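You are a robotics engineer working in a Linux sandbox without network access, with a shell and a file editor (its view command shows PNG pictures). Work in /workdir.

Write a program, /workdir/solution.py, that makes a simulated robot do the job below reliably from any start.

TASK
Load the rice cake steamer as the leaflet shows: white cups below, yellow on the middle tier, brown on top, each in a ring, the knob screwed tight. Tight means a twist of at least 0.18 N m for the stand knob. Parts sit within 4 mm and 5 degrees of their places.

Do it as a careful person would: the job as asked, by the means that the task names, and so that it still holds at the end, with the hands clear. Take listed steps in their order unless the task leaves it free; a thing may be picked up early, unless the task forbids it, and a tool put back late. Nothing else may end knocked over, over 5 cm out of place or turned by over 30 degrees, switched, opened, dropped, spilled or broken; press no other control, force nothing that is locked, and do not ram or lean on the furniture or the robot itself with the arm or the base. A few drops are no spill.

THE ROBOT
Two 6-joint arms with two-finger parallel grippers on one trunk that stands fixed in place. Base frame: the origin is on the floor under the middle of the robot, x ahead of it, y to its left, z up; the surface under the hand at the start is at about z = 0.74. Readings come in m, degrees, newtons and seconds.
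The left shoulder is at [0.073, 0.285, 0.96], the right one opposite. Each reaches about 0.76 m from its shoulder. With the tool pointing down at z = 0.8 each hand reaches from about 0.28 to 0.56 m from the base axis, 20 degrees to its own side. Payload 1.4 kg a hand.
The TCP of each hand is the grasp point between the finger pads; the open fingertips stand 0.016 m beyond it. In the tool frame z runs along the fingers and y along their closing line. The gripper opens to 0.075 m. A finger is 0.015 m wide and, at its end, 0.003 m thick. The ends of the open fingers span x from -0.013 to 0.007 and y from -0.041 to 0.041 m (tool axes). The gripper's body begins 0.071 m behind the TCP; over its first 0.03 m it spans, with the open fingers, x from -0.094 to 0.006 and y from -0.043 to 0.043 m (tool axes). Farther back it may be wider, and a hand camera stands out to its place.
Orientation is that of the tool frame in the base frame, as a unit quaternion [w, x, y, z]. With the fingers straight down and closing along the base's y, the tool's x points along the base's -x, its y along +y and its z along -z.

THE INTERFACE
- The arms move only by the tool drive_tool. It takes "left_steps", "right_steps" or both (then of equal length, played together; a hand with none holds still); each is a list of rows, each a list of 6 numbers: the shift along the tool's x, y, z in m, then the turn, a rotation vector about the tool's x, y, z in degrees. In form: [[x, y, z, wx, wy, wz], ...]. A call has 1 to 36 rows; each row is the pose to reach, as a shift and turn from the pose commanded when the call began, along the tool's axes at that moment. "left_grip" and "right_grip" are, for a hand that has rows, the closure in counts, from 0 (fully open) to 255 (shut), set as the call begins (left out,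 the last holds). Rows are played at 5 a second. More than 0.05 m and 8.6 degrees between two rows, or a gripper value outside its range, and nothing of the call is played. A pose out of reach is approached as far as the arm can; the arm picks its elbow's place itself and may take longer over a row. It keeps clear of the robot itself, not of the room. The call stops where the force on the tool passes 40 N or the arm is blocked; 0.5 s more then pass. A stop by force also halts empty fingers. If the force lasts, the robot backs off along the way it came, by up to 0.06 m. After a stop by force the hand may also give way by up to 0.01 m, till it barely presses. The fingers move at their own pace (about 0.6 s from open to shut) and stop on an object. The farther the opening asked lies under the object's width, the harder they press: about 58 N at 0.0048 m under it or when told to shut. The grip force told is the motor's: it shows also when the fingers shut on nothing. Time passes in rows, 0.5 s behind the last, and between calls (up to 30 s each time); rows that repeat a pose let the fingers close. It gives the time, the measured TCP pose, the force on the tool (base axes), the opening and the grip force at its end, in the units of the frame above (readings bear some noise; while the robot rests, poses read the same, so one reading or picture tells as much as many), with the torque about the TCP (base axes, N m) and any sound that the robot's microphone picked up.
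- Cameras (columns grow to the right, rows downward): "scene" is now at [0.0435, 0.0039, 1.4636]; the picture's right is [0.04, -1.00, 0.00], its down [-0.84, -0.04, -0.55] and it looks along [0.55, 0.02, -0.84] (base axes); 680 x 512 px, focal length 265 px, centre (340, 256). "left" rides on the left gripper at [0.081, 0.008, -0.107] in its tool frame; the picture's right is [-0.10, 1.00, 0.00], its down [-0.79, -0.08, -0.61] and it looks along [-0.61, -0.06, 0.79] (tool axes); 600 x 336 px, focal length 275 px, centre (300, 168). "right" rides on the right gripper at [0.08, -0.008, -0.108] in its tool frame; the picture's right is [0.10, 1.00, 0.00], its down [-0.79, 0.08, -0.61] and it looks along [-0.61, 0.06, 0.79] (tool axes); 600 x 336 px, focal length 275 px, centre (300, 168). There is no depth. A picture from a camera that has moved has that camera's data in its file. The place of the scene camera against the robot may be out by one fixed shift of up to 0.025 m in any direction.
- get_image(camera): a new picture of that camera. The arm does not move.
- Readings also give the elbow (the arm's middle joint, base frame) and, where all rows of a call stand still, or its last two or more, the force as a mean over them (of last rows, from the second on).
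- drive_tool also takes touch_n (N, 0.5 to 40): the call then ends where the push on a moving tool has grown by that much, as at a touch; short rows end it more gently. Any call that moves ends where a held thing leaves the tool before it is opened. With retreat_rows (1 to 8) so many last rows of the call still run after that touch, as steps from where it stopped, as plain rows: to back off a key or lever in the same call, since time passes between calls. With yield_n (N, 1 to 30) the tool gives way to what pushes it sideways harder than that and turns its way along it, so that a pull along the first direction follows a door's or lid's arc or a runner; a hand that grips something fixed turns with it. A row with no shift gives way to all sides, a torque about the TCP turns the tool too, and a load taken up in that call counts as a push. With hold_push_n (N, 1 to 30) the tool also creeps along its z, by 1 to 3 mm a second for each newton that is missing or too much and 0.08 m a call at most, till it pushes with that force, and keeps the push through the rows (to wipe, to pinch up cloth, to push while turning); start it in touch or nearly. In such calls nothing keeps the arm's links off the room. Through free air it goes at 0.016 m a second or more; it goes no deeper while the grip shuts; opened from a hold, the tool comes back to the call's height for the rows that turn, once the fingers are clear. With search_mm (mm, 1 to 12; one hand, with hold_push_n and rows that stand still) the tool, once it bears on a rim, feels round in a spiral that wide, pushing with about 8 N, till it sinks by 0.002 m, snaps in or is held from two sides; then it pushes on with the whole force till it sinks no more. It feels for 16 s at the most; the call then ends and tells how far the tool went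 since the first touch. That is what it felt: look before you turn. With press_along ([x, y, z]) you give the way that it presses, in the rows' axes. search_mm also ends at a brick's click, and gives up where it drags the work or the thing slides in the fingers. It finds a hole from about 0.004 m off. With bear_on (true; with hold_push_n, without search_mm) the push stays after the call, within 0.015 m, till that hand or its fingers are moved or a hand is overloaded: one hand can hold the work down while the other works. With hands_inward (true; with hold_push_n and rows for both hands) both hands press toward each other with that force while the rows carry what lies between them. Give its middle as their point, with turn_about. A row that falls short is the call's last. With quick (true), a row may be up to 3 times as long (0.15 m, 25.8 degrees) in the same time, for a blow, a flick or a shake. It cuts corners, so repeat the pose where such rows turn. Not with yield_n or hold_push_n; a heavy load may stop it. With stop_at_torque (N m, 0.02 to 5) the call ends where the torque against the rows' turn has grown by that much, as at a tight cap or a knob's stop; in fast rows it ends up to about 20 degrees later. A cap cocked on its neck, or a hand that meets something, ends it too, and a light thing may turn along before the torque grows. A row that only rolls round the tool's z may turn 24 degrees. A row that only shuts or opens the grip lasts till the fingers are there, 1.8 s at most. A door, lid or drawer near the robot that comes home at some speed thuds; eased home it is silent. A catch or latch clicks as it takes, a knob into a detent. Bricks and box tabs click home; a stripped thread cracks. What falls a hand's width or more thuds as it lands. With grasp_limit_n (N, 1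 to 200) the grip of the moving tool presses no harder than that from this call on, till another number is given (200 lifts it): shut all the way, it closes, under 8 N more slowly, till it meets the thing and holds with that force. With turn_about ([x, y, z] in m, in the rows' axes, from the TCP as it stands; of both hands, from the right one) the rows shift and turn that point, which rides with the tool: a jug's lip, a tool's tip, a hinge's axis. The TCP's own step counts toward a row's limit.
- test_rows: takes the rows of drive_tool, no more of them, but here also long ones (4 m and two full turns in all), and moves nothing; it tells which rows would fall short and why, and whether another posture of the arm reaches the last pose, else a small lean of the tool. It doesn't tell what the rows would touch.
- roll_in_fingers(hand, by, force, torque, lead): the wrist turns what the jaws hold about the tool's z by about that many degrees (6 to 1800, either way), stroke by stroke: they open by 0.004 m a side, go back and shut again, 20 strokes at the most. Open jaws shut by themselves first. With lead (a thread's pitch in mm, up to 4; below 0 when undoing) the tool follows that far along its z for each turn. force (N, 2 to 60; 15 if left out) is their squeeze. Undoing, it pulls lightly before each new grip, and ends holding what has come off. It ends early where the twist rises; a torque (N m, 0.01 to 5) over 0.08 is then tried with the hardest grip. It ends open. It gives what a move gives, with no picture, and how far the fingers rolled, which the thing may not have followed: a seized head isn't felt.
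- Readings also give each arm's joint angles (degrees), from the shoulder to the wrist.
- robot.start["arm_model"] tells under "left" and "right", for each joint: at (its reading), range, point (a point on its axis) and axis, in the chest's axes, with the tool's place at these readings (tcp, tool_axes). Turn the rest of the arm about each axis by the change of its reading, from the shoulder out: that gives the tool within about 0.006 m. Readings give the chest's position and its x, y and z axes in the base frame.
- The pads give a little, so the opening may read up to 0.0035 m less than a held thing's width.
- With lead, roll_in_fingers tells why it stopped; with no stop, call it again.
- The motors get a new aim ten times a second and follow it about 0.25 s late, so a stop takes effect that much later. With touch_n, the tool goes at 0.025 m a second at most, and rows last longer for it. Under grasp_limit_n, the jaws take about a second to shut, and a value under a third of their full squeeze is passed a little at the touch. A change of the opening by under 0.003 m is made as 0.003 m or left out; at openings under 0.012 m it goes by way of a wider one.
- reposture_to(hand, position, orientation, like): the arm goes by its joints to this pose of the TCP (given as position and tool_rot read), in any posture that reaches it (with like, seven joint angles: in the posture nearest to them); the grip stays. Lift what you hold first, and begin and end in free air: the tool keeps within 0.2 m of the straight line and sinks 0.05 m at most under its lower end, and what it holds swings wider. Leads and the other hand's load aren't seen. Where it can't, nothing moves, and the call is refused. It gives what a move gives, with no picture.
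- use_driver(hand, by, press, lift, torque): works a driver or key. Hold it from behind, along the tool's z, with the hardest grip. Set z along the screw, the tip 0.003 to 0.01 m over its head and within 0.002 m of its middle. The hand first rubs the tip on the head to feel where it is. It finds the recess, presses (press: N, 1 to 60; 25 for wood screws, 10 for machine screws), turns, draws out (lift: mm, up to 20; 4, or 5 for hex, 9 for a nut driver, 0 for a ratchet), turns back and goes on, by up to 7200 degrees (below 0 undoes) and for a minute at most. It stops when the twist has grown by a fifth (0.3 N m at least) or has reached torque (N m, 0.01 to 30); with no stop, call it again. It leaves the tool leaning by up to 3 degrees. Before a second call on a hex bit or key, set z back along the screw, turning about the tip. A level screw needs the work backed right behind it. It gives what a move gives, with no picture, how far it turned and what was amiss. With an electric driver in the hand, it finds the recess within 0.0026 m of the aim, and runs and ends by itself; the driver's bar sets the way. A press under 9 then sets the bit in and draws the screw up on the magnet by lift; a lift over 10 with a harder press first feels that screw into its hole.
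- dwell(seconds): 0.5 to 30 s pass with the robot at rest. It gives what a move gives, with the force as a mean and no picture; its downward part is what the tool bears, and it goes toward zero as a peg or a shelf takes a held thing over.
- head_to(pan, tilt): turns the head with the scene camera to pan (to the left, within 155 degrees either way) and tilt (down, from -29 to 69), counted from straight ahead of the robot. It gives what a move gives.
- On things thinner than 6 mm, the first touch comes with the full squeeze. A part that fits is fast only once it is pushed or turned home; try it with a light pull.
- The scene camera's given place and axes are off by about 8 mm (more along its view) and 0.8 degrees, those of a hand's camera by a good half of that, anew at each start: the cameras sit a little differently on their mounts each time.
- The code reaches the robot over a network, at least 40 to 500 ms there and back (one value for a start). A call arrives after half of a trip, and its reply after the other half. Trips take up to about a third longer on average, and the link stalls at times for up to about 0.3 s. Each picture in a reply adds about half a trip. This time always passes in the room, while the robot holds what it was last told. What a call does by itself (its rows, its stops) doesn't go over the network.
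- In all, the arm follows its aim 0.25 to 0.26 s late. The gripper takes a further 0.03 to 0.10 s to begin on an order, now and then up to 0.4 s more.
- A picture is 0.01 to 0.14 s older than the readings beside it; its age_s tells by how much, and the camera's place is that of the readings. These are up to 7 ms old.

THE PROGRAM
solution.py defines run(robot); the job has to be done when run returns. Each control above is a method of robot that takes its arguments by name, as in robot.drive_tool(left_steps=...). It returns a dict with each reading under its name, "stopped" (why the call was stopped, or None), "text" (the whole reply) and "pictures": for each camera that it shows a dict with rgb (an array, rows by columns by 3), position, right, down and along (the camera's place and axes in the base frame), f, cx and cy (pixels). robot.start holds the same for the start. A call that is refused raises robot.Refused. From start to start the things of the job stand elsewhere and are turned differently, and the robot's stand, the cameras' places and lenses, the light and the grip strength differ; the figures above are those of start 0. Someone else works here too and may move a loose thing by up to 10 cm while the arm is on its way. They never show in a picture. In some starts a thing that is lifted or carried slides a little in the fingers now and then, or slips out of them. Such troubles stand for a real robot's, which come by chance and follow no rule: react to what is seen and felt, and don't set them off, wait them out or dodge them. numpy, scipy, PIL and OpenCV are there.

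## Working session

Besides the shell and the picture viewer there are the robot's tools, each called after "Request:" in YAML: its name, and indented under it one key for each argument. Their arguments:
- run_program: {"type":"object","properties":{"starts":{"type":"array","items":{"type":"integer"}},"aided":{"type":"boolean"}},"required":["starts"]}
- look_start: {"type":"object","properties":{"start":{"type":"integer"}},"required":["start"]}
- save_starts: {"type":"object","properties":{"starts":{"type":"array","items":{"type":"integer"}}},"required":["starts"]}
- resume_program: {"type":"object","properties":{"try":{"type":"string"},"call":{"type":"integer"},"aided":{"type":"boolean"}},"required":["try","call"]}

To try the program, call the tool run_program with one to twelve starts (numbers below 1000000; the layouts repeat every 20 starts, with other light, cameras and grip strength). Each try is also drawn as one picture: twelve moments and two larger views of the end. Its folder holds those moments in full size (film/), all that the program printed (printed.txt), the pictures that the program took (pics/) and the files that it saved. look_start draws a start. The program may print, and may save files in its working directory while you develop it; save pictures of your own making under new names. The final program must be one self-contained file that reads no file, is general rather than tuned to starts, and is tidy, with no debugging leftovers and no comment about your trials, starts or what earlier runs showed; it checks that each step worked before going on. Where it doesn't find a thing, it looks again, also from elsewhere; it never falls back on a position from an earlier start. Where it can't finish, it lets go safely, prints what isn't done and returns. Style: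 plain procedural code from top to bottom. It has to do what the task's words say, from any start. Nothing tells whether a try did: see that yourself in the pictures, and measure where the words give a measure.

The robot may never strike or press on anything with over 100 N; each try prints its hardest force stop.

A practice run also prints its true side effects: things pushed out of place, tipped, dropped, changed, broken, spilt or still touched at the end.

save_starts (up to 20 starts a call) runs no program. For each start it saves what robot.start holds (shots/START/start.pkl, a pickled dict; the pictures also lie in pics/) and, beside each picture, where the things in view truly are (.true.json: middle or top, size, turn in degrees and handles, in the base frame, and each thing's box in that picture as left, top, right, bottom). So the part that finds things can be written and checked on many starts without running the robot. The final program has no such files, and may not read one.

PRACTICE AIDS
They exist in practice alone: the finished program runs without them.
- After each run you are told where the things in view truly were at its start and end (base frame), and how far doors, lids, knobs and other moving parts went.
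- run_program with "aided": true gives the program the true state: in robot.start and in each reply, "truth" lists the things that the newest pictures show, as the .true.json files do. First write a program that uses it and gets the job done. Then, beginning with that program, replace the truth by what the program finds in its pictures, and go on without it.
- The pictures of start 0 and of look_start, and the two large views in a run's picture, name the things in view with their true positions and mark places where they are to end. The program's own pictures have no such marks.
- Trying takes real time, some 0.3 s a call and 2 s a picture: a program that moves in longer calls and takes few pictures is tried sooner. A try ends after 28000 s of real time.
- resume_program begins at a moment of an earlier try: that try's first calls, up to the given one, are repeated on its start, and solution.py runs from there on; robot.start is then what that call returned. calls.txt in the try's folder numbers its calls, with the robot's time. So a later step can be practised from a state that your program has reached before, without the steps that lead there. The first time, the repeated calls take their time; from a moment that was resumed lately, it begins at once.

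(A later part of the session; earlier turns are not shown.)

Request:
run_program:
  starts: [152,153,154,155,156,157,158,159]
  aided: true

```text
start 152: the program ran to its end; ended at 701 s after 294 calls; force stops 0; side effects: none; picture: runs/044_start152/film.png
truly, at the start (base frame, m): steamer stand middle [0.465, 0.253, 0.829], turned -90.0 degrees; white batter cup middle [0.302, -0.045, 0.764], turned 158.0 degrees; white batter cup middle [0.291, 0.122, 0.764], turned -79.0 degrees; white batter cup middle [0.559, 0.016, 0.764], turned 11.0 degrees; white batter cup middle [0.54, -0.052, 0.764], turned 90.0 degrees; steamer tier middle [0.52, 0.453, 0.771], turned -70.0 degrees; yellow batter cup middle [0.546, -0.166, 0.764], turned -109.0 degrees; yellow batter cup middle [0.455, -0.124, 0.764], turned -64.0 degrees; yellow batter cup middle [0.445, 0.028, 0.764], turned 90.0 degrees; yellow batter cup middle [0.463, -0.041, 0.764], turned 147.0 degrees; steamer tier middle [0.388, 0.678, 0.771], turned 85.0 degrees; brown batter cup middle [0.35, -0.132, 0.764], turned 90.0 degrees; brown batter cup middle [0.403, 0.112, 0.764], turned -11.0 degrees; brown batter cup middle [0.54, 0.108, 0.764], turned 90.0 degrees; brown batter cup middle [0.35, 0.028, 0.764], turned 90.0 degrees; stand knob middle [0.285, 0.225, 0.762], turned -8.0 degrees
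truly, at the end (base frame, m): steamer stand middle [0.465, 0.253, 0.829], turned -90.0 degrees; white batter cup middle [0.302, -0.045, 0.764], turned 158.0 degrees; white batter cup middle [0.291, 0.122, 0.764], turned -79.0 degrees; white batter cup middle [0.54, -0.052, 0.764], turned 90.0 degrees; steamer tier middle [0.521, 0.38, 0.805], turned -72.0 degrees; yellow batter cup middle [0.546, -0.166, 0.764], turned -109.0 degrees; yellow batter cup middle [0.455, -0.124, 0.764], turned -64.0 degrees; yellow batter cup middle [0.445, 0.028, 0.764], turned 90.0 degrees; steamer tier middle [0.465, 0.253, 0.831], turned -3.0 degrees; brown batter cup middle [0.35, -0.132, 0.764], turned 90.0 degrees; brown batter cup middle [0.403, 0.112, 0.764], turned -11.0 degrees; brown batter cup middle [0.54, 0.108, 0.764], turned 90.0 degrees; brown batter cup middle [0.35, 0.028, 0.764], turned 90.0 degrees; stand knob middle [0.285, 0.225, 0.762], turned -8.0 degrees; blue prep board middle [0.445, 0.253, 0.745], turned -90.0 degrees
cal True
share [0.48878394363422917]
drop 59 [  0.434   0.421   0.989 114.162 -25.114  -3.244] [('steamer t', [0.52, 0.453, 0.771], 0), ('steamer t', [0.429, 0.426, 0.777], 4)]
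tier 0 True 193
share [0.35675044984127646]
drop 214 [ 0.521  0.372  0.972  8.277 19.556 -0.289] [('steamer t', [0.521, 0.38, 0.805], 27), ('steamer t', [0.465, 0.253, 0.831], 2)]
n.py", line 1388, in look_at
    if pose is not None and travel(job, arm, pose, FULL_OPENING):
                            ~~~~~~^^^^^^^^^^^^^^^^^^^^^^^^^^^^^^
  File "solution.py", line 2273, in g
    t=_tm.process_time();r=f(*a,**k);s=show(a,k,r)
                           ~^^^^^^^^
  File "solution.py", line 868, in travel
    return follow(job, arm, joints_for(arm, from_polar(arm["hand"], polar)), opening)
  File "solution.py", line 2366, in follow
    return _fo(job,arm,path,opening,**o)
  File "solution.py", line 840, in follow
    done = drive(job, arm, aims + aims[-1:] * 2, opening, **options)
  File "solution.py", line 774, in drive
    take_readings(job, reply)
    ~~~~~~~~~~~~~^^^^^^^^^^^^
  File "solution.py", line 2344, in take_readings
    if reply['time_s']>_CAP: raise SystemError('time cap')
                             ^^^^^^^^^^^^^^^^^^^^^^^^^^^^^
SystemError: time cap

start 153: the program ran to its end; ended at 429 s after 252 calls; force stops 0; side effects: none; picture: runs/044_start153/film.png
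truly, at the start (base frame, m): steamer stand middle [0.415, 0.103, 0.829], turned -90.0 degrees; white batter cup middle [0.325, -0.214, 0.764], turned -162.0 degrees; white batter cup middle [0.353, -0.039, 0.764], turned -111.0 degrees; white batter cup middle [0.5, -0.132, 0.764], turned 161.0 degrees; white batter cup middle [0.252, -0.2, 0.764], turned 163.0 degrees; steamer tier middle [0.47, 0.303, 0.771], turned -70.0 degrees; yellow batter cup middle [0.53, -0.271, 0.764], turned 12.0 degrees; yellow batter cup middle [0.436, -0.252, 0.764], turned -32.0 degrees; yellow batter cup middle [0.421, -0.349, 0.754], turned 73.0 degrees; yellow batter cup middle [0.395, -0.178, 0.764], turned -78.0 degrees; steamer tier middle [0.32, 0.438, 0.771], turned -50.0 degrees; brown batter cup middle [0.249, -0.294, 0.764], turned 107.0 degrees; brown batter cup middle [0.29, 0.188, 0.764], turned -104.0 degrees; brown batter cup middle [0.542, -0.049, 0.764], turned -37.0 degrees; brown batter cup middle [0.3, -0.122, 0.764], turned 90.0 degrees; stand knob middle [0.284, 0.262, 0.762], turned 138.0 degrees
truly, at the end (base frame, m): steamer stand middle [0.416, 0.096, 0.829], turned -96.0 degrees; white batter cup middle [0.325, -0.214, 0.764], turned -162.0 degrees; white batter cup middle [0.353, -0.039, 0.764], turned -111.0 degrees; white batter cup middle [0.5, -0.132, 0.764], turned 161.0 degrees; white batter cup middle [0.252, -0.2, 0.764], turned 163.0 degrees; steamer tier middle [0.416, 0.096, 0.873], turned -13.0 degrees; yellow batter cup middle [0.53, -0.271, 0.764], turned 12.0 degrees; yellow batter cup middle [0.436, -0.252, 0.764], turned -32.0 degrees; yellow batter cup middle [0.421, -0.349, 0.754], turned 73.0 degrees; yellow batter cup middle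 [0.395, -0.178, 0.764], turned -78.0 degrees; steamer tier middle [0.416, 0.096, 0.831], turned 167.0 degrees; brown batter cup middle [0.249, -0.294, 0.764], turned 107.0 degrees; brown batter cup middle [0.29, 0.188, 0.764], turned -104.0 degrees; brown batter cup middle [0.542, -0.049, 0.764], turned -37.0 degrees; brown batter cup middle [0.3, -0.122, 0.764], turned 90.0 degrees; stand knob middle [0.284, 0.262, 0.762], turned 138.0 degrees
cal True
share [0.18088217575079613]
drop 57 [  0.427   0.315   0.878 -43.566 -24.7     0.812] [('steamer t', [0.433, 0.311, 0.771], 0), ('steamer t', [0.32, 0.438, 0.771], 0)]
tier 0 True 93
share [0.17842140682845464]
drop 107 [  0.442   0.264   0.932 -41.215   7.69    2.184] [('steamer t', [0.44, 0.261, 0.782], 8), ('steamer t', [0.415, 0.103, 0.831], 0)]
tier 1 True 251

start 154: the program ran to its end; ended at 701 s after 392 calls; force stops 0; side effects: cups tier1 is still touched; picture: runs/044_start154/film.png
truly, at the start (base frame, m): steamer stand middle [0.468, 0.142, 0.829], turned 97.0 degrees; white batter cup middle [0.33, -0.152, 0.764], turned -10.0 degrees; white batter cup middle [0.297, -0.006, 0.764], turned -170.0 degrees; white batter cup middle [0.544, -0.063, 0.764], turned 91.0 degrees; white batter cup middle [0.579, -0.16, 0.764], turned -94.0 degrees; steamer tier middle [0.516, 0.361, 0.771], turned -69.0 degrees; yellow batter cup middle [0.49, -0.215, 0.764], turned -169.0 degrees; yellow batter cup middle [0.419, -0.251, 0.764], turned -84.0 degrees; yellow batter cup middle [0.378, -0.068, 0.764], turned 111.0 degrees; yellow batter cup middle [0.455, -0.128, 0.764], turned -172.0 degrees; steamer tier middle [0.386, 0.571, 0.771], turned 176.0 degrees; brown batter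 cup middle [0.314, -0.238, 0.764], turned -126.0 degrees; brown batter cup middle [0.316, 0.217, 0.764], turned -62.0 degrees; brown batter cup middle [0.599, 0.009, 0.764], turned -119.0 degrees; brown batter cup middle [0.5, -0.298, 0.754], turned 48.0 degrees; stand knob middle [0.333, 0.359, 0.762], turned 171.0 degrees
truly, at the end (base frame, m): steamer stand middle [0.471, 0.128, 0.829], turned 94.0 degrees; white batter cup middle [0.33, -0.152, 0.764], turned -10.0 degrees; white batter cup middle [0.297, -0.006, 0.764], turned -170.0 degrees; white batter cup middle [0.544, -0.063, 0.764], turned 91.0 degrees; white batter cup middle [0.579, -0.161, 0.764], turned -94.0 degrees; steamer tier middle [0.472, 0.144, 0.943], turned -84.0 degrees; yellow batter cup middle [0.49, -0.215, 0.764], turned -169.0 degrees; yellow batter cup middle [0.419, -0.251, 0.764], turned -84.0 degrees; yellow batter cup middle [0.378, -0.068, 0.764], turned 111.0 degrees; yellow batter cup middle [0.455, -0.128, 0.764], turned -172.0 degrees; steamer tier middle [0.47, 0.128, 0.831], turned 98.0 degrees; brown batter cup middle [0.314, -0.238, 0.764], turned -126.0 degrees; brown batter cup middle [0.316, 0.217, 0.764], turned -62.0 degrees; brown batter cup middle [0.599, 0.009, 0.764], turned -119.0 degrees; brown batter cup middle [0.5, -0.298, 0.754], turned 48.0 degrees; stand knob middle [0.333, 0.359, 0.762], turned 171.0 degrees
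cal True
share [0.34440924332288503]
drop 58 [  0.418   0.353   0.864 -47.557 -25.768  -0.03 ] [('steamer t', [0.428, 0.349, 0.783], 9), ('steamer t', [0.386, 0.571, 0.771], 0)]
tier 0 True 95
share [0.19566807458396127]
drop 113 [ 0.456  0.3    0.935  9.004 11.29  -0.14 ] [('steamer t', [0.45, 0.302, 0.782], 8), ('steamer t', [0.468, 0.142, 0.831], 0)]
"solution.py", line 2043, in feel_for_post
    straight(job, arm, swung_up(arm, pose, 0.009), stride=0.006)
    ~~~~~~~~^^^^^^^^^^^^^^^^^^^^^^^^^^^^^^^^^^^^^^^^^^^^^^^^^^^^
  File "solution.py", line 2273, in g
    t=_tm.process_time();r=f(*a,**k);s=show(a,k,r)
                           ~^^^^^^^^
  File "solution.py", line 876, in straight
    return follow(job, arm, joints_for(arm, eased(start, goal, rows)))
  File "solution.py", line 2366, in follow
    return _fo(job,arm,path,opening,**o)
  File "solution.py", line 840, in follow
    done = drive(job, arm, aims + aims[-1:] * 2, opening, **options)
  File "solution.py", line 774, in drive
    take_readings(job, reply)
    ~~~~~~~~~~~~~^^^^^^^^^^^^
  File "solution.py", line 2344, in take_readings
    if reply['time_s']>_CAP: raise SystemError('time cap')
                             ^^^^^^^^^^^^^^^^^^^^^^^^^^^^^
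SystemError: time cap

start 155: the program ran to its end; ended at 704 s after 313 calls; force stops 0; side effects: none; picture: runs/044_start155/film.png
truly, at the start (base frame, m): steamer stand middle [0.507, 0.059, 0.829], turned -88.0 degrees; white batter cup middle [0.402, -0.249, 0.764], turned 92.0 degrees; white batter cup middle [0.35, 0.083, 0.764], turned 174.0 degrees; white batter cup middle [0.589, -0.163, 0.764], turned 92.0 degrees; white batter cup middle [0.592, -0.243, 0.764], turned 92.0 degrees; steamer tier middle [0.556, 0.261, 0.771], turned -68.0 degrees; yellow batter cup middle [0.577, -0.33, 0.764], turned -144.0 degrees; yellow batter cup middle [0.5, -0.326, 0.764], turned 92.0 degrees; yellow batter cup middle [0.494, -0.166, 0.764], turned 92.0 degrees; yellow batter cup middle [0.484, -0.263, 0.764], turned -93.0 degrees; steamer tier middle [0.402, 0.391, 0.771], turned -48.0 degrees; brown batter cup middle [0.405, -0.329, 0.764], turned 92.0 degrees; brown batter cup middle [0.518, -0.091, 0.764], turned 23.0 degrees; brown batter cup middle [0.679, -0.271, 0.76], turned 123.0 degrees; brown batter cup middle [0.399, -0.169, 0.764], turned 92.0 degrees; stand knob middle [0.378, 0.183, 0.762], turned 1.0 degrees
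truly, at the end (base frame, m): steamer stand middle [0.493, 0.045, 0.829], turned -97.0 degrees; white batter cup middle [0.402, -0.249, 0.764], turned 92.0 degrees; white batter cup middle [0.35, 0.083, 0.764], turned 174.0 degrees; white batter cup middle [0.589, -0.163, 0.764], turned 92.0 degrees; white batter cup middle [0.592, -0.243, 0.764], turned 92.0 degrees; steamer tier middle [0.568, 0.17, 0.803], turned -76.0 degrees; yellow batter cup middle [0.577, -0.33, 0.764], turned -144.0 degrees; yellow batter cup middle [0.5, -0.326, 0.764], turned 92.0 degrees; yellow batter cup middle [0.494, -0.166, 0.764], turned 92.0 degrees; yellow batter cup middle [0.484, -0.263, 0.764], turned -93.0 degrees; steamer tier middle [0.493, 0.045, 0.831], turned 76.0 degrees; brown batter cup middle [0.405, -0.329, 0.764], turned 92.0 degrees; brown batter cup middle [0.518, -0.091, 0.764], turned 23.0 degrees; brown batter cup middle [0.68, -0.271, 0.76], turned 123.0 degrees; brown batter cup middle [0.399, -0.169, 0.764], turned 92.0 degrees; stand knob middle [0.378, 0.183, 0.762], turned 1.0 degrees
cal True
share [0.4450907185695616]
drop 61 [  0.523   0.168   1.025  90.428 -31.218  -4.037] [('steamer t', [0.524, 0.178, 0.786], 11), ('steamer t', [0.402, 0.391, 0.771], 0), ('brown bat', [0.679, -0.271, 0.76], 25)]
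tier 0 True 101
share [0.28175100464361436]
drop 116 [  0.53    0.11    0.994 -22.343  29.3    -0.603] [('steamer t', [0.568, 0.17, 0.803], 25), ('steamer t', [0.493, 0.045, 0.831], 2), ('brown bat', [0.68, -0.271, 0.76], 25)]
n.py", line 1388, in look_at
    if pose is not None and travel(job, arm, pose, FULL_OPENING):
                            ~~~~~~^^^^^^^^^^^^^^^^^^^^^^^^^^^^^^
  File "solution.py", line 2273, in g
    t=_tm.process_time();r=f(*a,**k);s=show(a,k,r)
                           ~^^^^^^^^
  File "solution.py", line 868, in travel
    return follow(job, arm, joints_for(arm, from_polar(arm["hand"], polar)), opening)
  File "solution.py", line 2366, in follow
    return _fo(job,arm,path,opening,**o)
  File "solution.py", line 840, in follow
    done = drive(job, arm, aims + aims[-1:] * 2, opening, **options)
  File "solution.py", line 774, in drive
    take_readings(job, reply)
    ~~~~~~~~~~~~~^^^^^^^^^^^^
  File "solution.py", line 2344, in take_readings
    if reply['time_s']>_CAP: raise SystemError('time cap')
                             ^^^^^^^^^^^^^^^^^^^^^^^^^^^^^
SystemError: time cap

start 156: the program ran to its end; ended at 704 s after 288 calls; force stops 0; side effects: none; picture: runs/044_start156/film.png
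truly, at the start (base frame, m): steamer stand middle [0.514, 0.096, 0.829], turned -90.0 degrees; white batter cup middle [0.4, -0.21, 0.764], turned 90.0 degrees; white batter cup middle [0.399, -0.05, 0.764], turned 90.0 degrees; white batter cup middle [0.59, -0.129, 0.764], turned 90.0 degrees; white batter cup middle [0.59, -0.209, 0.764], turned 90.0 degrees; steamer tier middle [0.568, 0.296, 0.771], turned -70.0 degrees; yellow batter cup middle [0.621, -0.278, 0.764], turned 77.0 degrees; yellow batter cup middle [0.537, -0.307, 0.764], turned 8.0 degrees; yellow batter cup middle [0.495, -0.129, 0.764], turned 90.0 degrees; yellow batter cup middle [0.473, -0.199, 0.764], turned -127.0 degrees; steamer tier middle [0.417, 0.43, 0.771], turned -50.0 degrees; brown batter cup middle [0.424, -0.31, 0.764], turned -169.0 degrees; brown batter cup middle [0.494, -0.049, 0.764], turned 90.0 degrees; brown batter cup middle [0.596, -0.06, 0.764], turned -73.0 degrees; brown batter cup middle [0.4, -0.13, 0.764], turned 90.0 degrees; stand knob middle [0.367, 0.039, 0.762], turned -167.0 degrees
truly, at the end (base frame, m): steamer stand middle [0.508, 0.09, 0.829], turned -90.0 degrees; white batter cup middle [0.4, -0.21, 0.764], turned 90.0 degrees; white batter cup middle [0.399, -0.05, 0.764], turned 90.0 degrees; white batter cup middle [0.59, -0.129, 0.764], turned 90.0 degrees; white batter cup middle [0.59, -0.209, 0.764], turned 90.0 degrees; steamer tier middle [0.602, 0.206, 0.804], turned -97.0 degrees; yellow batter cup middle [0.621, -0.278, 0.764], turned 77.0 degrees; yellow batter cup middle [0.537, -0.307, 0.764], turned 8.0 degrees; yellow batter cup middle [0.495, -0.129, 0.764], turned 90.0 degrees; yellow batter cup middle [0.473, -0.199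, 0.764], turned -127.0 degrees; steamer tier middle [0.508, 0.09, 0.831], turned 86.0 degrees; brown batter cup middle [0.424, -0.31, 0.764], turned -169.0 degrees; brown batter cup middle [0.494, -0.049, 0.764], turned 90.0 degrees; brown batter cup middle [0.596, -0.06, 0.764], turned -73.0 degrees; brown batter cup middle [0.4, -0.13, 0.764], turned 90.0 degrees; stand knob middle [0.367, 0.039, 0.762], turned -167.0 degrees
cal True
share [0.1883414048178102]
drop 97 [   0.565    0.23     0.944 -118.925  -25.844    3.981] [('steamer t', [0.561, 0.231, 0.784], 10), ('steamer t', [0.417, 0.43, 0.771], 0)]
tier 0 True 139
share [0.5305664583072048]
drop 157 [  0.554   0.139   0.995 -18.28   24.365   0.188] [('steamer t', [0.602, 0.206, 0.804], 25), ('steamer t', [0.508, 0.09, 0.831], 2)]
n.py", line 1388, in look_at
    if pose is not None and travel(job, arm, pose, FULL_OPENING):
                            ~~~~~~^^^^^^^^^^^^^^^^^^^^^^^^^^^^^^
  File "solution.py", line 2273, in g
    t=_tm.process_time();r=f(*a,**k);s=show(a,k,r)
                           ~^^^^^^^^
  File "solution.py", line 868, in travel
    return follow(job, arm, joints_for(arm, from_polar(arm["hand"], polar)), opening)
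  File "solution.py", line 2366, in follow
    return _fo(job,arm,path,opening,**o)
  File "solution.py", line 840, in follow
    done = drive(job, arm, aims + aims[-1:] * 2, opening, **options)
  File "solution.py", line 774, in drive
    take_readings(job, reply)
    ~~~~~~~~~~~~~^^^^^^^^^^^^
  File "solution.py", line 2344, in take_readings
    if reply['time_s']>_CAP: raise SystemError('time cap')
                             ^^^^^^^^^^^^^^^^^^^^^^^^^^^^^
SystemError: time cap

start 157: the program ran to its end; ended at 703 s after 314 calls; force stops 0; side effects: none; picture: runs/044_start157/film.png
truly, at the start (base frame, m): steamer stand middle [0.515, 0.103, 0.829], turned -90.0 degrees; white batter cup middle [0.395, -0.225, 0.764], turned -67.0 degrees; white batter cup middle [0.367, 0.17, 0.764], turned -31.0 degrees; white batter cup middle [0.59, -0.122, 0.764], turned 90.0 degrees; white batter cup middle [0.59, -0.202, 0.764], turned 90.0 degrees; steamer tier middle [0.57, 0.303, 0.771], turned -70.0 degrees; yellow batter cup middle [0.582, -0.312, 0.764], turned -61.0 degrees; yellow batter cup middle [0.495, -0.282, 0.764], turned 90.0 degrees; yellow batter cup middle [0.495, -0.122, 0.764], turned 90.0 degrees; yellow batter cup middle [0.495, -0.202, 0.764], turned 90.0 degrees; steamer tier middle [0.42, 0.438, 0.771], turned -50.0 degrees; brown batter cup middle [0.346, -0.314, 0.764], turned -78.0 degrees; brown batter cup middle [0.363, -0.048, 0.764], turned 28.0 degrees; brown batter cup middle [0.662, -0.065, 0.764], turned -91.0 degrees; brown batter cup middle [0.368, -0.136, 0.764], turned -98.0 degrees; stand knob middle [0.367, 0.269, 0.762], turned -113.0 degrees
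truly, at the end (base frame, m): steamer stand middle [0.51, 0.098, 0.829], turned -90.0 degrees; white batter cup middle [0.395, -0.225, 0.764], turned -67.0 degrees; white batter cup middle [0.367, 0.17, 0.764], turned -31.0 degrees; white batter cup middle [0.59, -0.122, 0.764], turned 90.0 degrees; white batter cup middle [0.59, -0.202, 0.764], turned 90.0 degrees; steamer tier middle [0.573, 0.222, 0.805], turned -82.0 degrees; yellow batter cup middle [0.582, -0.312, 0.764], turned -61.0 degrees; yellow batter cup middle [0.495, -0.282, 0.764], turned 90.0 degrees; yellow batter cup middle [0.495, -0.122, 0.764], turned 90.0 degrees; yellow batter cup middle [0.495, -0.202, 0.764], turned 90.0 degrees; steamer tier middle [0.51, 0.098, 0.831], turned 85.0 degrees; brown batter cup middle [0.346, -0.314, 0.764], turned -78.0 degrees; brown batter cup middle [0.363, -0.048, 0.764], turned 28.0 degrees; brown batter cup middle [0.662, -0.065, 0.764], turned -91.0 degrees; brown batter cup middle [0.368, -0.136, 0.764], turned -98.0 degrees; stand knob middle [0.367, 0.269, 0.762], turned -113.0 degrees
cal True
share [0.19535072292682104]
drop 93 [   0.568    0.234    0.956 -118.041  -25.809    4.562] [('steamer t', [0.563, 0.234, 0.785], 10), ('steamer t', [0.42, 0.438, 0.771], 0)]
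tier 0 True 132
share [0.1862205502732332]
drop 148 [  0.569   0.206   0.982 -11.005  25.29   -0.205] [('steamer t', [0.571, 0.216, 0.807], 28), ('steamer t', [0.51, 0.098, 0.831], 2)]
0.03 or travel(job, arm, PARK[arm["hand"]])
                                                                                ~~~~~~^^^^^^^^^^^^^^^^^^^^^^^^^^^^^
  File "solution.py", line 2273, in g
    t=_tm.process_time();r=f(*a,**k);s=show(a,k,r)
                           ~^^^^^^^^
  File "solution.py", line 868, in travel
    return follow(job, arm, joints_for(arm, from_polar(arm["hand"], polar)), opening)
  File "solution.py", line 2366, in follow
    return _fo(job,arm,path,opening,**o)
  File "solution.py", line 840, in follow
    done = drive(job, arm, aims + aims[-1:] * 2, opening, **options)
  File "solution.py", line 774, in drive
    take_readings(job, reply)
    ~~~~~~~~~~~~~^^^^^^^^^^^^
  File "solution.py", line 2344, in take_readings
    if reply['time_s']>_CAP: raise SystemError('time cap')
                             ^^^^^^^^^^^^^^^^^^^^^^^^^^^^^
SystemError: time cap

start 158: the program ran to its end; ended at 290 s after 147 calls; force stops 0; side effects: none; picture: runs/044_start158/film.png
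truly, at the start (base frame, m): steamer stand middle [0.465, 0.053, 0.829], turned -90.0 degrees; white batter cup middle [0.297, -0.253, 0.764], turned 20.0 degrees; white batter cup middle [0.329, -0.069, 0.764], turned 74.0 degrees; white batter cup middle [0.54, -0.172, 0.764], turned 90.0 degrees; white batter cup middle [0.55, -0.259, 0.764], turned 121.0 degrees; steamer tier middle [0.52, 0.253, 0.771], turned -70.0 degrees; yellow batter cup middle [0.378, -0.363, 0.764], turned 81.0 degrees; yellow batter cup middle [0.462, -0.365, 0.764], turned 151.0 degrees; yellow batter cup middle [0.445, -0.172, 0.764], turned 90.0 degrees; yellow batter cup middle [0.476, -0.261, 0.764], turned -9.0 degrees; steamer tier middle [0.37, 0.388, 0.771], turned -50.0 degrees; brown batter cup middle [0.304, -0.345, 0.764], turned 158.0 degrees; brown batter cup middle [0.454, -0.102, 0.764], turned -142.0 degrees; brown batter cup middle [0.549, -0.081, 0.764], turned -93.0 degrees; brown batter cup middle [0.316, -0.163, 0.764], turned -16.0 degrees; stand knob middle [0.282, 0.119, 0.762], turned 113.0 degrees
truly, at the end (base frame, m): steamer stand middle [0.465, 0.053, 0.829], turned -90.0 degrees; white batter cup middle [0.297, -0.253, 0.764], turned 20.0 degrees; white batter cup middle [0.329, -0.069, 0.764], turned 74.0 degrees; white batter cup middle [0.54, -0.172, 0.764], turned 90.0 degrees; white batter cup middle [0.55, -0.259, 0.764], turned 121.0 degrees; steamer tier middle [0.464, 0.053, 0.831], turned -90.0 degrees; yellow batter cup middle [0.378, -0.363, 0.764], turned 81.0 degrees; yellow batter cup middle [0.462, -0.365, 0.764], turned 151.0 degrees; yellow batter cup middle [0.445, -0.172, 0.764], turned 90.0 degrees; yellow batter cup middle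 [0.476, -0.261, 0.764], turned -9.0 degrees; steamer tier middle [0.464, 0.053, 0.873], turned -90.0 degrees; brown batter cup middle [0.304, -0.345, 0.764], turned 158.0 degrees; brown batter cup middle [0.454, -0.102, 0.764], turned -142.0 degrees; brown batter cup middle [0.549, -0.081, 0.764], turned -93.0 degrees; brown batter cup middle [0.316, -0.163, 0.764], turned -16.0 degrees; stand knob middle [0.282, 0.119, 0.762], turned 113.0 degrees
cal True
share [0.20801362133751317]
drop 57 [  0.421   0.335   0.937 -60.351 -25.222   1.319] [('steamer t', [0.52, 0.253, 0.771], 0), ('steamer t', [0.427, 0.328, 0.776], 4)]
tier 0 True 92
share [0.2294450317750703]
drop 108 [  0.453   0.272   0.929 -14.328  18.406   1.215] [('steamer t', [0.464, 0.053, 0.831], 0), ('steamer t', [0.451, 0.271, 0.771], 0)]
tier 1 True 146

start 159: the program ran to its end; ended at 281 s after 155 calls; force stops 0; side effects: none; picture: runs/044_start159/film.png
truly, at the start (base frame, m): steamer stand middle [0.53, 0.138, 0.829], turned -91.0 degrees; white batter cup middle [0.361, -0.156, 0.764], turned -121.0 degrees; white batter cup middle [0.284, 0.067, 0.764], turned 74.0 degrees; white batter cup middle [0.503, -0.314, 0.754], turned -179.0 degrees; white batter cup middle [0.535, -0.148, 0.764], turned 90.0 degrees; steamer tier middle [0.511, 0.357, 0.771], turned -70.0 degrees; yellow batter cup middle [0.535, -0.228, 0.764], turned 90.0 degrees; yellow batter cup middle [0.44, -0.228, 0.764], turned 90.0 degrees; yellow batter cup middle [0.416, -0.07, 0.764], turned 103.0 degrees; yellow batter cup middle [0.44, -0.148, 0.764], turned 90.0 degrees; steamer tier middle [0.361, 0.491, 0.771], turned -50.0 degrees; brown batter cup middle [0.296, -0.248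, 0.764], turned -26.0 degrees; brown batter cup middle [0.439, 0.012, 0.764], turned 90.0 degrees; brown batter cup middle [0.634, -0.151, 0.754], turned -81.0 degrees; brown batter cup middle [0.344, -0.069, 0.764], turned 90.0 degrees; stand knob middle [0.272, 0.239, 0.762], turned -108.0 degrees
truly, at the end (base frame, m): steamer stand middle [0.53, 0.138, 0.829], turned -91.0 degrees; white batter cup middle [0.361, -0.156, 0.764], turned -121.0 degrees; white batter cup middle [0.284, 0.067, 0.764], turned 74.0 degrees; white batter cup middle [0.503, -0.314, 0.754], turned -179.0 degrees; white batter cup middle [0.535, -0.148, 0.764], turned 90.0 degrees; steamer tier middle [0.529, 0.139, 0.831], turned -91.0 degrees; yellow batter cup middle [0.535, -0.228, 0.764], turned 90.0 degrees; yellow batter cup middle [0.44, -0.228, 0.764], turned 90.0 degrees; yellow batter cup middle [0.416, -0.07, 0.764], turned 103.0 degrees; yellow batter cup middle [0.44, -0.148, 0.764], turned 90.0 degrees; steamer tier middle [0.529, 0.139, 0.873], turned 179.0 degrees; brown batter cup middle [0.296, -0.248, 0.764], turned -26.0 degrees; brown batter cup middle [0.439, 0.012, 0.764], turned 90.0 degrees; brown batter cup middle [0.634, -0.151, 0.754], turned -81.0 degrees; brown batter cup middle [0.344, -0.069, 0.764], turned 90.0 degrees; stand knob middle [0.272, 0.239, 0.762], turned -108.0 degrees
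cal True
share [0.15721345164783673]
drop 61 [  0.371   0.421   0.876  40.891 -25.597   0.223] [('steamer t', [0.511, 0.357, 0.771], 0), ('steamer t', [0.38, 0.427, 0.775], 3)]
tier 0 True 96
share [0.29783021298317036]
drop 115 [  0.47    0.367   0.948 -44.943  20.758   3.044] [('steamer t', [0.529, 0.139, 0.831], 0), ('steamer t', [0.468, 0.362, 0.771], 0)]
tier 1 True 153
```

```bash
cd /workdir; awk -F'[][]' '$2>=113 && $2<=260' runs/044_start154/debug.txt | grep -v 'stops so far' | cut -c1-200 | head -90; echo; awk -F'[][]' '$2>=116 && $2<=200' runs/044_start155/debug.txt | cut -c1-200 | head -30;  echo; awk -F'[][]' '$2>=59 && $2<=193' runs/044_start152/debug.txt | grep -v 'stops so far' | cut -c1-200 | head -70
```

```text
  [113] travel FAILED [  0.4686   0.1415   0.9636 -28.4324  10.       0.    ] (0.3s)
  [113] feel_for_post False (0.3s)
  [116] see_top True [-0.2 -1.8  0.6] 0.0
  [116] notice fresh [(None, array([0.334, 0.359]))] missing ['tier'] (3.3s)
  [120] survey True n=14 missing [] (4.5s)
  [120] plan_tier left [0.45  0.3   0.764] take [16. 10.] leave [-21.  10.] (0.1s)
  [123] see_again  True 17.00 [ 1.3  0.2 -0.1] lean 7.6
  [126] see_again  True 15.00 [ 0.1 -0.1 -0.2] lean 7.5
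  [127] trim True n=1 from [-0.4  2. ] z 0.0 to [-0.3  0.4]
  [134] see_again held True 14.00 [6.3 0.8 5.8] lean 1.8
  [138] trim True n=3 from [2.2 1.3] z 14.3 to [-0.1 -0.4]
  [140] sink n=2 off [0.5 0.8 8.9]
  [142] see_again held True 14.00 [ 0. -0.  0.] lean 0.6
  [145] see_again held True 14.00 [ 0.  0. -0.] lean 0.2
  [147] trim True n=1 from [1.2 0.9] z 14.8 to [ 0.  -0.1]
  [149] sink n=2 off [ 0.2 -0.7  8.5]
  [151] see_again held True 14.00 [-0. -0.  0.] lean 0.8
  [155] see_again held True 14.00 [-0.  0.  0.] lean 0.2
  [157] trim True n=1 from [0.7 1.4] z 14.9 to [ 0.1 -0.8]
  [159] sink n=2 off [ 0.6 -0.4  8.9]
  [161] see_again held True 14.00 [-0.  0. -0.] lean 0.6
  [164] see_again held True 14.00 [ 0.  0. -0.] lean 0.2
  [168] trim True n=3 from [1.8 0.8] z 13.4 to [-1.   0.3]
  [170] sink n=2 off [0.8 0.2 9.1]
  [172] see_again held True 14.00 [ 0. -0.  0.] lean 0.9
  [175] see_again held True 14.00 [-0.  0.  0.] lean 0.8
  [176] straight True off [ 1.4 -1.7  7.2] room 17.7 (0.0s)
  [178] trim True n=2 from [ 1.6 -1.8] z 16.3 to [-0.  -0.5]
  [180] sink n=2 off [-0.4 -0.9  9. ]
  [182] see_again held True 14.00 [ 0. -0. -0.] lean 1.0
  [185] see_again held True 14.00 [-0.  0. -0.] lean 0.5
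  [189] trim True n=3 from [2.9 1. ] z 12.9 to [0.3 0.3]
  [191] sink n=2 off [ 1.6 -1.   8.8]
  [193] see_again held True 14.00 [-0.  0.  0.] lean 0.8
  [196] see_again held True 14.00 [-0.  0. -0.] lean 0.5
  [199] trim True n=2 from [ 1.3 -0.8] z 13.4 to [ 0.7 -0.3]
  [201] sink n=2 off [ 0.1 -0.1  8.7]
  [203] see_again held True 14.00 [-0.  0.  0.] lean 0.6
  [206] see_again held True 14.00 [-0. -0.  0.] lean 0.6
  [210] trim True n=3 from [ 2.1 -0.4] z 13.2 to [-0.5  0.6]
  [212] sink n=2 off [ 0.1 -0.4  9.1]
  [214] see_again held True 14.00 [ 0. -0.  0.] lean 0.8
  [215] feel_for_post False (1.0s)
  [218] see_top False [0. 0. 0.] 0.0
  [221] see_top False [0. 0. 0.] 0.0
  [224] see_top False [0. 0. 0.] 0.0
  [227] see_top True [0.2 0.7 0. ] 0.0
  [227] find_stand True (0.4s)
  [230] see_again held True 14.00 [-0.  0.  0.] lean 1.1
  [232] trim True n=1 from [1.6 0.9] z 12.9 to [-0.1  0.5]
  [234] sink n=2 off [ 0.6 -0.2  8.9]
  [236] see_again held True 14.00 [ 0. -0.  0.] lean 0.7
  [240] see_again held True 14.00 [-0.  0.  0.] lean 0.1
  [242] trim True n=1 from [2.  0.5] z 13.3 to [-0.2  0.5]
  [244] sink n=2 off [ 0.6 -0.2  8.9]
  [246] see_again held True 14.00 [ 0. -0.  0.] lean 0.7
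  [249] see_again held True 14.00 [-0.  0. -0.] lean 0.2
  [251] trim True n=1 from [ 1.8 -0.8] z 14.3 to [-0.2  0.6]
  [253] sink n=2 off [ 0.2 -0.3  8.9]
  [255] see_again held True 14.00 [ 0. -0. -0.] lean 1.1
  [258] see_again held True 14.00 [-0.  0.  0.] lean 0.7
  [260] trim True n=1 from [1.9 0.1] z 13.0 to [0.4 0.3]

  [116] travel FAILED [  0.5082   0.0649   0.9727 -28.3003  25.       0.    ] (0.1s)
  [116] feel_for_post False (0.1s)
  [120] see_top True [-13.2 -13.7   0.6] -15.7
  [120] notice fresh [(None, array([0.376, 0.186]))] missing ['brown', 'tier'] (2.8s)

  [59] travel FAILED [  0.3929   0.2003   0.975   81.0562 -24.5009  -0.5865] (0.3s)
  [63] see_top True [-1.6 -1.8  0.2] 0.1
  [63] find_stand True (0.3s)
  [65] see_top True [1.5 1.8 0.1] 0.0
  [65] notice fresh [(None, array([0.286, 0.226]))] missing ['tier'] (3.3s)
  [158] survey False n=15 missing ['tier'] (39.1s)
  [158] plan_tier left [0.43  0.426 0.758] take [-64. -25.] leave [-119.  -25.] (0.0s)
  [163] see_again  True 16.00 [ 1.3  1.8 -0.4] lean 3.6
  [166] see_again  True 15.00 [ 0.2 -0.7 -0.3] lean 3.6
  [166] trim True n=0 from [-0.1 -0.2] z 0.0 to [-0.1 -0.2]
  [173] see_again held True 16.00 [-0.5  1.8  1.1] lean 1.6
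  [179] trim True n=5 from [ 1.2 -0.1] z 12.8 to [0.7 0.3]
  [180] sink n=1 off [-0.3 -0.2 -1.4]
  [182] see_again held True 16.00 [-0. -0.  0.] lean 1.8
  [182] feel_for_post True (0.3s)
  [186] sink n=1 off [ 1.2 -0.5  0.9]
  [193] see_top True [ 0.5  1.7 -1.4] 0.1
  [193] slide_down True (0.1s)
  [193] righting_grip left [ 0.462 -0.043  0.778] lean 0 -> [-42.  20.  -0.] 0.89 (0.0s)
  [193] righting_grip right [ 0.462 -0.043  0.778] lean 0 -> [60.  5. -0.] 0.97 (0.1s)
  [193] righting_grip left [ 0.462 -0.043  0.778] lean 0 -> [-42.  20.  -0.] 0.89 (0.0s)
  [193] righting_grip right [ 0.462 -0.043  0.778] lean 0 -> [60.  5. -0.] 0.97 (0.1s)
  [193] righting_grip left [ 0.454 -0.124  0.778] lean 1 -> [-48.  30.   0.] 0.82 (0.0s)
  [193] righting_grip right [ 0.454 -0.124  0.778] lean 1 -> [24.  5. -0.] 0.99 (0.1s)
  [193] righting_grip left [ 0.454 -0.124  0.778] lean 1 -> [-48.  30.   0.] 0.82 (0.0s)
  [193] righting_grip right [ 0.454 -0.124  0.778] lean 1 -> [24.  5. -0.] 0.99 (0.1s)
  [193] righting_grip left [ 0.538 -0.052  0.778] lean 0 -> [-60.  35.  -0.] 0.52 (0.0s)
  [193] righting_grip right [ 0.538 -0.052  0.778] lean 0 -> [30. 15.  0.] 0.93 (0.0s)
  [193] righting_grip left [ 0.538 -0.052  0.778] lean 0 -> [-60.  35.  -0.] 0.52 (0.0s)
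  [193] righting_grip right [ 0.538 -0.052  0.778] lean 0 -> [30. 15.  0.] 0.93 (0.0s)
  [193] righting_grip left [ 0.302 -0.045  0.778] lean 0 -> [-54.   5.  -0.] 1.00 (0.0s)
  [193] righting_grip right [ 0.302 -0.045  0.778] lean 0 -> [48.  5. -0.] 0.99 (0.1s)
  [193] righting_grip left [ 0.302 -0.045  0.778] lean 0 -> [-54.   5.  -0.] 1.00 (0.0s)
  [193] righting_grip right [ 0.302 -0.045  0.778] lean 0 -> [48.  5. -0.] 0.99 (0.1s)
  [193] righting_grip left [0.444 0.027 0.778] lean 1 -> [-36.   5.   1.] 0.99 (0.1s)
  [193] righting_grip right [0.444 0.027 0.778] lean 1 -> [54. 11. -0.] 0.95 (0.1s)
  [193] righting_grip left [0.444 0.027 0.778] lean 1 -> [-36.   5.   1.] 0.99 (0.1s)
  [193] righting_grip right [0.444 0.027 0.778] lean 1 -> [54. 11. -0.] 0.95 (0.1s)
  [193] righting_grip left [0.559 0.014 0.778] lean 1 -> [-60.  31.   1.] 0.69 (0.0s)
  [193] righting_grip right [0.559 0.014 0.778] lean 1 -> [30. 30. -1.] 0.82 (0.0s)
  [193] righting_grip left [0.559 0.014 0.778] lean 1 -> [-60.  31.   1.] 0.69 (0.0s)
  [193] righting_grip right [0.559 0.014 0.778] lean 1 -> [30. 30. -1.] 0.82 (0.0s)
  [193] righting_grip left [ 0.35  -0.133  0.778] lean 0 -> [-54.  15.   0.] 0.93 (0.0s)
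  [193] righting_grip right [ 0.35  -0.133  0.778] lean 0 -> [30.  5. -0.] 0.99 (0.0s)
  [193] righting_grip left [ 0.35  -0.133  0.778] lean 0 -> [-54.  15.   0.] 0.93 (0.0s)
  [193] righting_grip right [ 0.35  -0.133  0.778] lean 0 -> [30.  5. -0.] 0.99 (0.0s)
  [193] righting_grip left [0.541 0.11  0.778] lean 0 -> [-12.  15.  -0.] 0.92 (0.0s)
  [193] righting_grip right [0.541 0.11  0.778] lean 0 -> [60. 40. -0.] 0.44 (0.0s)
  [193] righting_grip left [0.541 0.11  0.778] lean 0 -> [-24.  15.  -0.] 0.93 (0.0s)
  [193] righting_grip right [0.541 0.11  0.778] lean 0 -> [60. 40. -0.] 0.44 (0.0s)
  [193] righting_grip left [ 0.546 -0.168  0.779] lean 1 -> [25. 50. -1.] -6.19 (0.0s)
  [193] righting_grip right [ 0.546 -0.168  0.779] lean 1 -> [18. 10. -1.] 0.95 (0.0s)
  [193] righting_grip left [ 0.546 -0.168  0.779] lean 1 -> [25. 50. -1.] -6.19 (0.0s)
  [193] righting_grip right [ 0.546 -0.168  0.779] lean 1 -> [18. 10. -1.] 0.95 (0.0s)
  [193] righting_grip left [0.289 0.123 0.778] lean 0 -> [-36.   5.   0.] 0.99 (0.1s)
  [193] righting_grip right [0.289 0.123 0.778] lean 0 -> [60.  5. -0.] 0.99 (0.0s)
  [193] righting_grip left [0.289 0.123 0.778] lean 0 -> [-36.   5.   0.] 0.99 (0.1s)
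  [193] righting_grip right [0.289 0.123 0.778] lean 0 -> [60.  5. -0.] 0.99 (0.0s)
  [193] righting_grip left [0.35  0.028 0.777] lean 0 -> [-42.   5.  -0.] 0.99 (0.1s)
  [193] righting_grip right [0.35  0.028 0.777] lean 0 -> [48.  5. -0.] 0.99 (0.1s)
  [193] righting_grip left [0.35  0.028 0.777] lean 0 -> [-42.   5.  -0.] 0.99 (0.1s)
  [193] righting_grip right [0.35  0.028 0.777] lean 0 -> [48.  5. -0.] 0.99 (0.1s)
  [193] righting_grip left [0.4   0.113 0.777] lean 0 -> [-30.   5.  -0.] 0.99 (0.1s)
  [193] righting_grip right [0.4   0.113 0.777] lean 0 -> [60. 20.  0.] 0.88 (0.0s)
  [193] righting_grip left [0.4   0.113 0.777] lean 0 -> [-30.   5.  -0.] 0.99 (0.1s)
  [193] righting_grip right [0.4   0.113 0.777] lean 0 -> [48. 15.  0.] 0.93 (0.0s)
  [193] righting_grip left [0.37  0.408 0.778] lean 0 -> [18.  5. -0.] 1.00 (0.0s)
  [193] righting_grip right [0.37  0.408 0.778] lean 0 -> [-162.   50.    0.] -6.30 (0.0s)
  [193] righting_grip left [0.37  0.408 0.778] lean 0 -> [18.  5. -0.] 1.00 (0.0s)
  [193] righting_grip right [0.37  0.408 0.778] lean 0 -> [-162.   50.    0.] -6.30 (0.0s)
```

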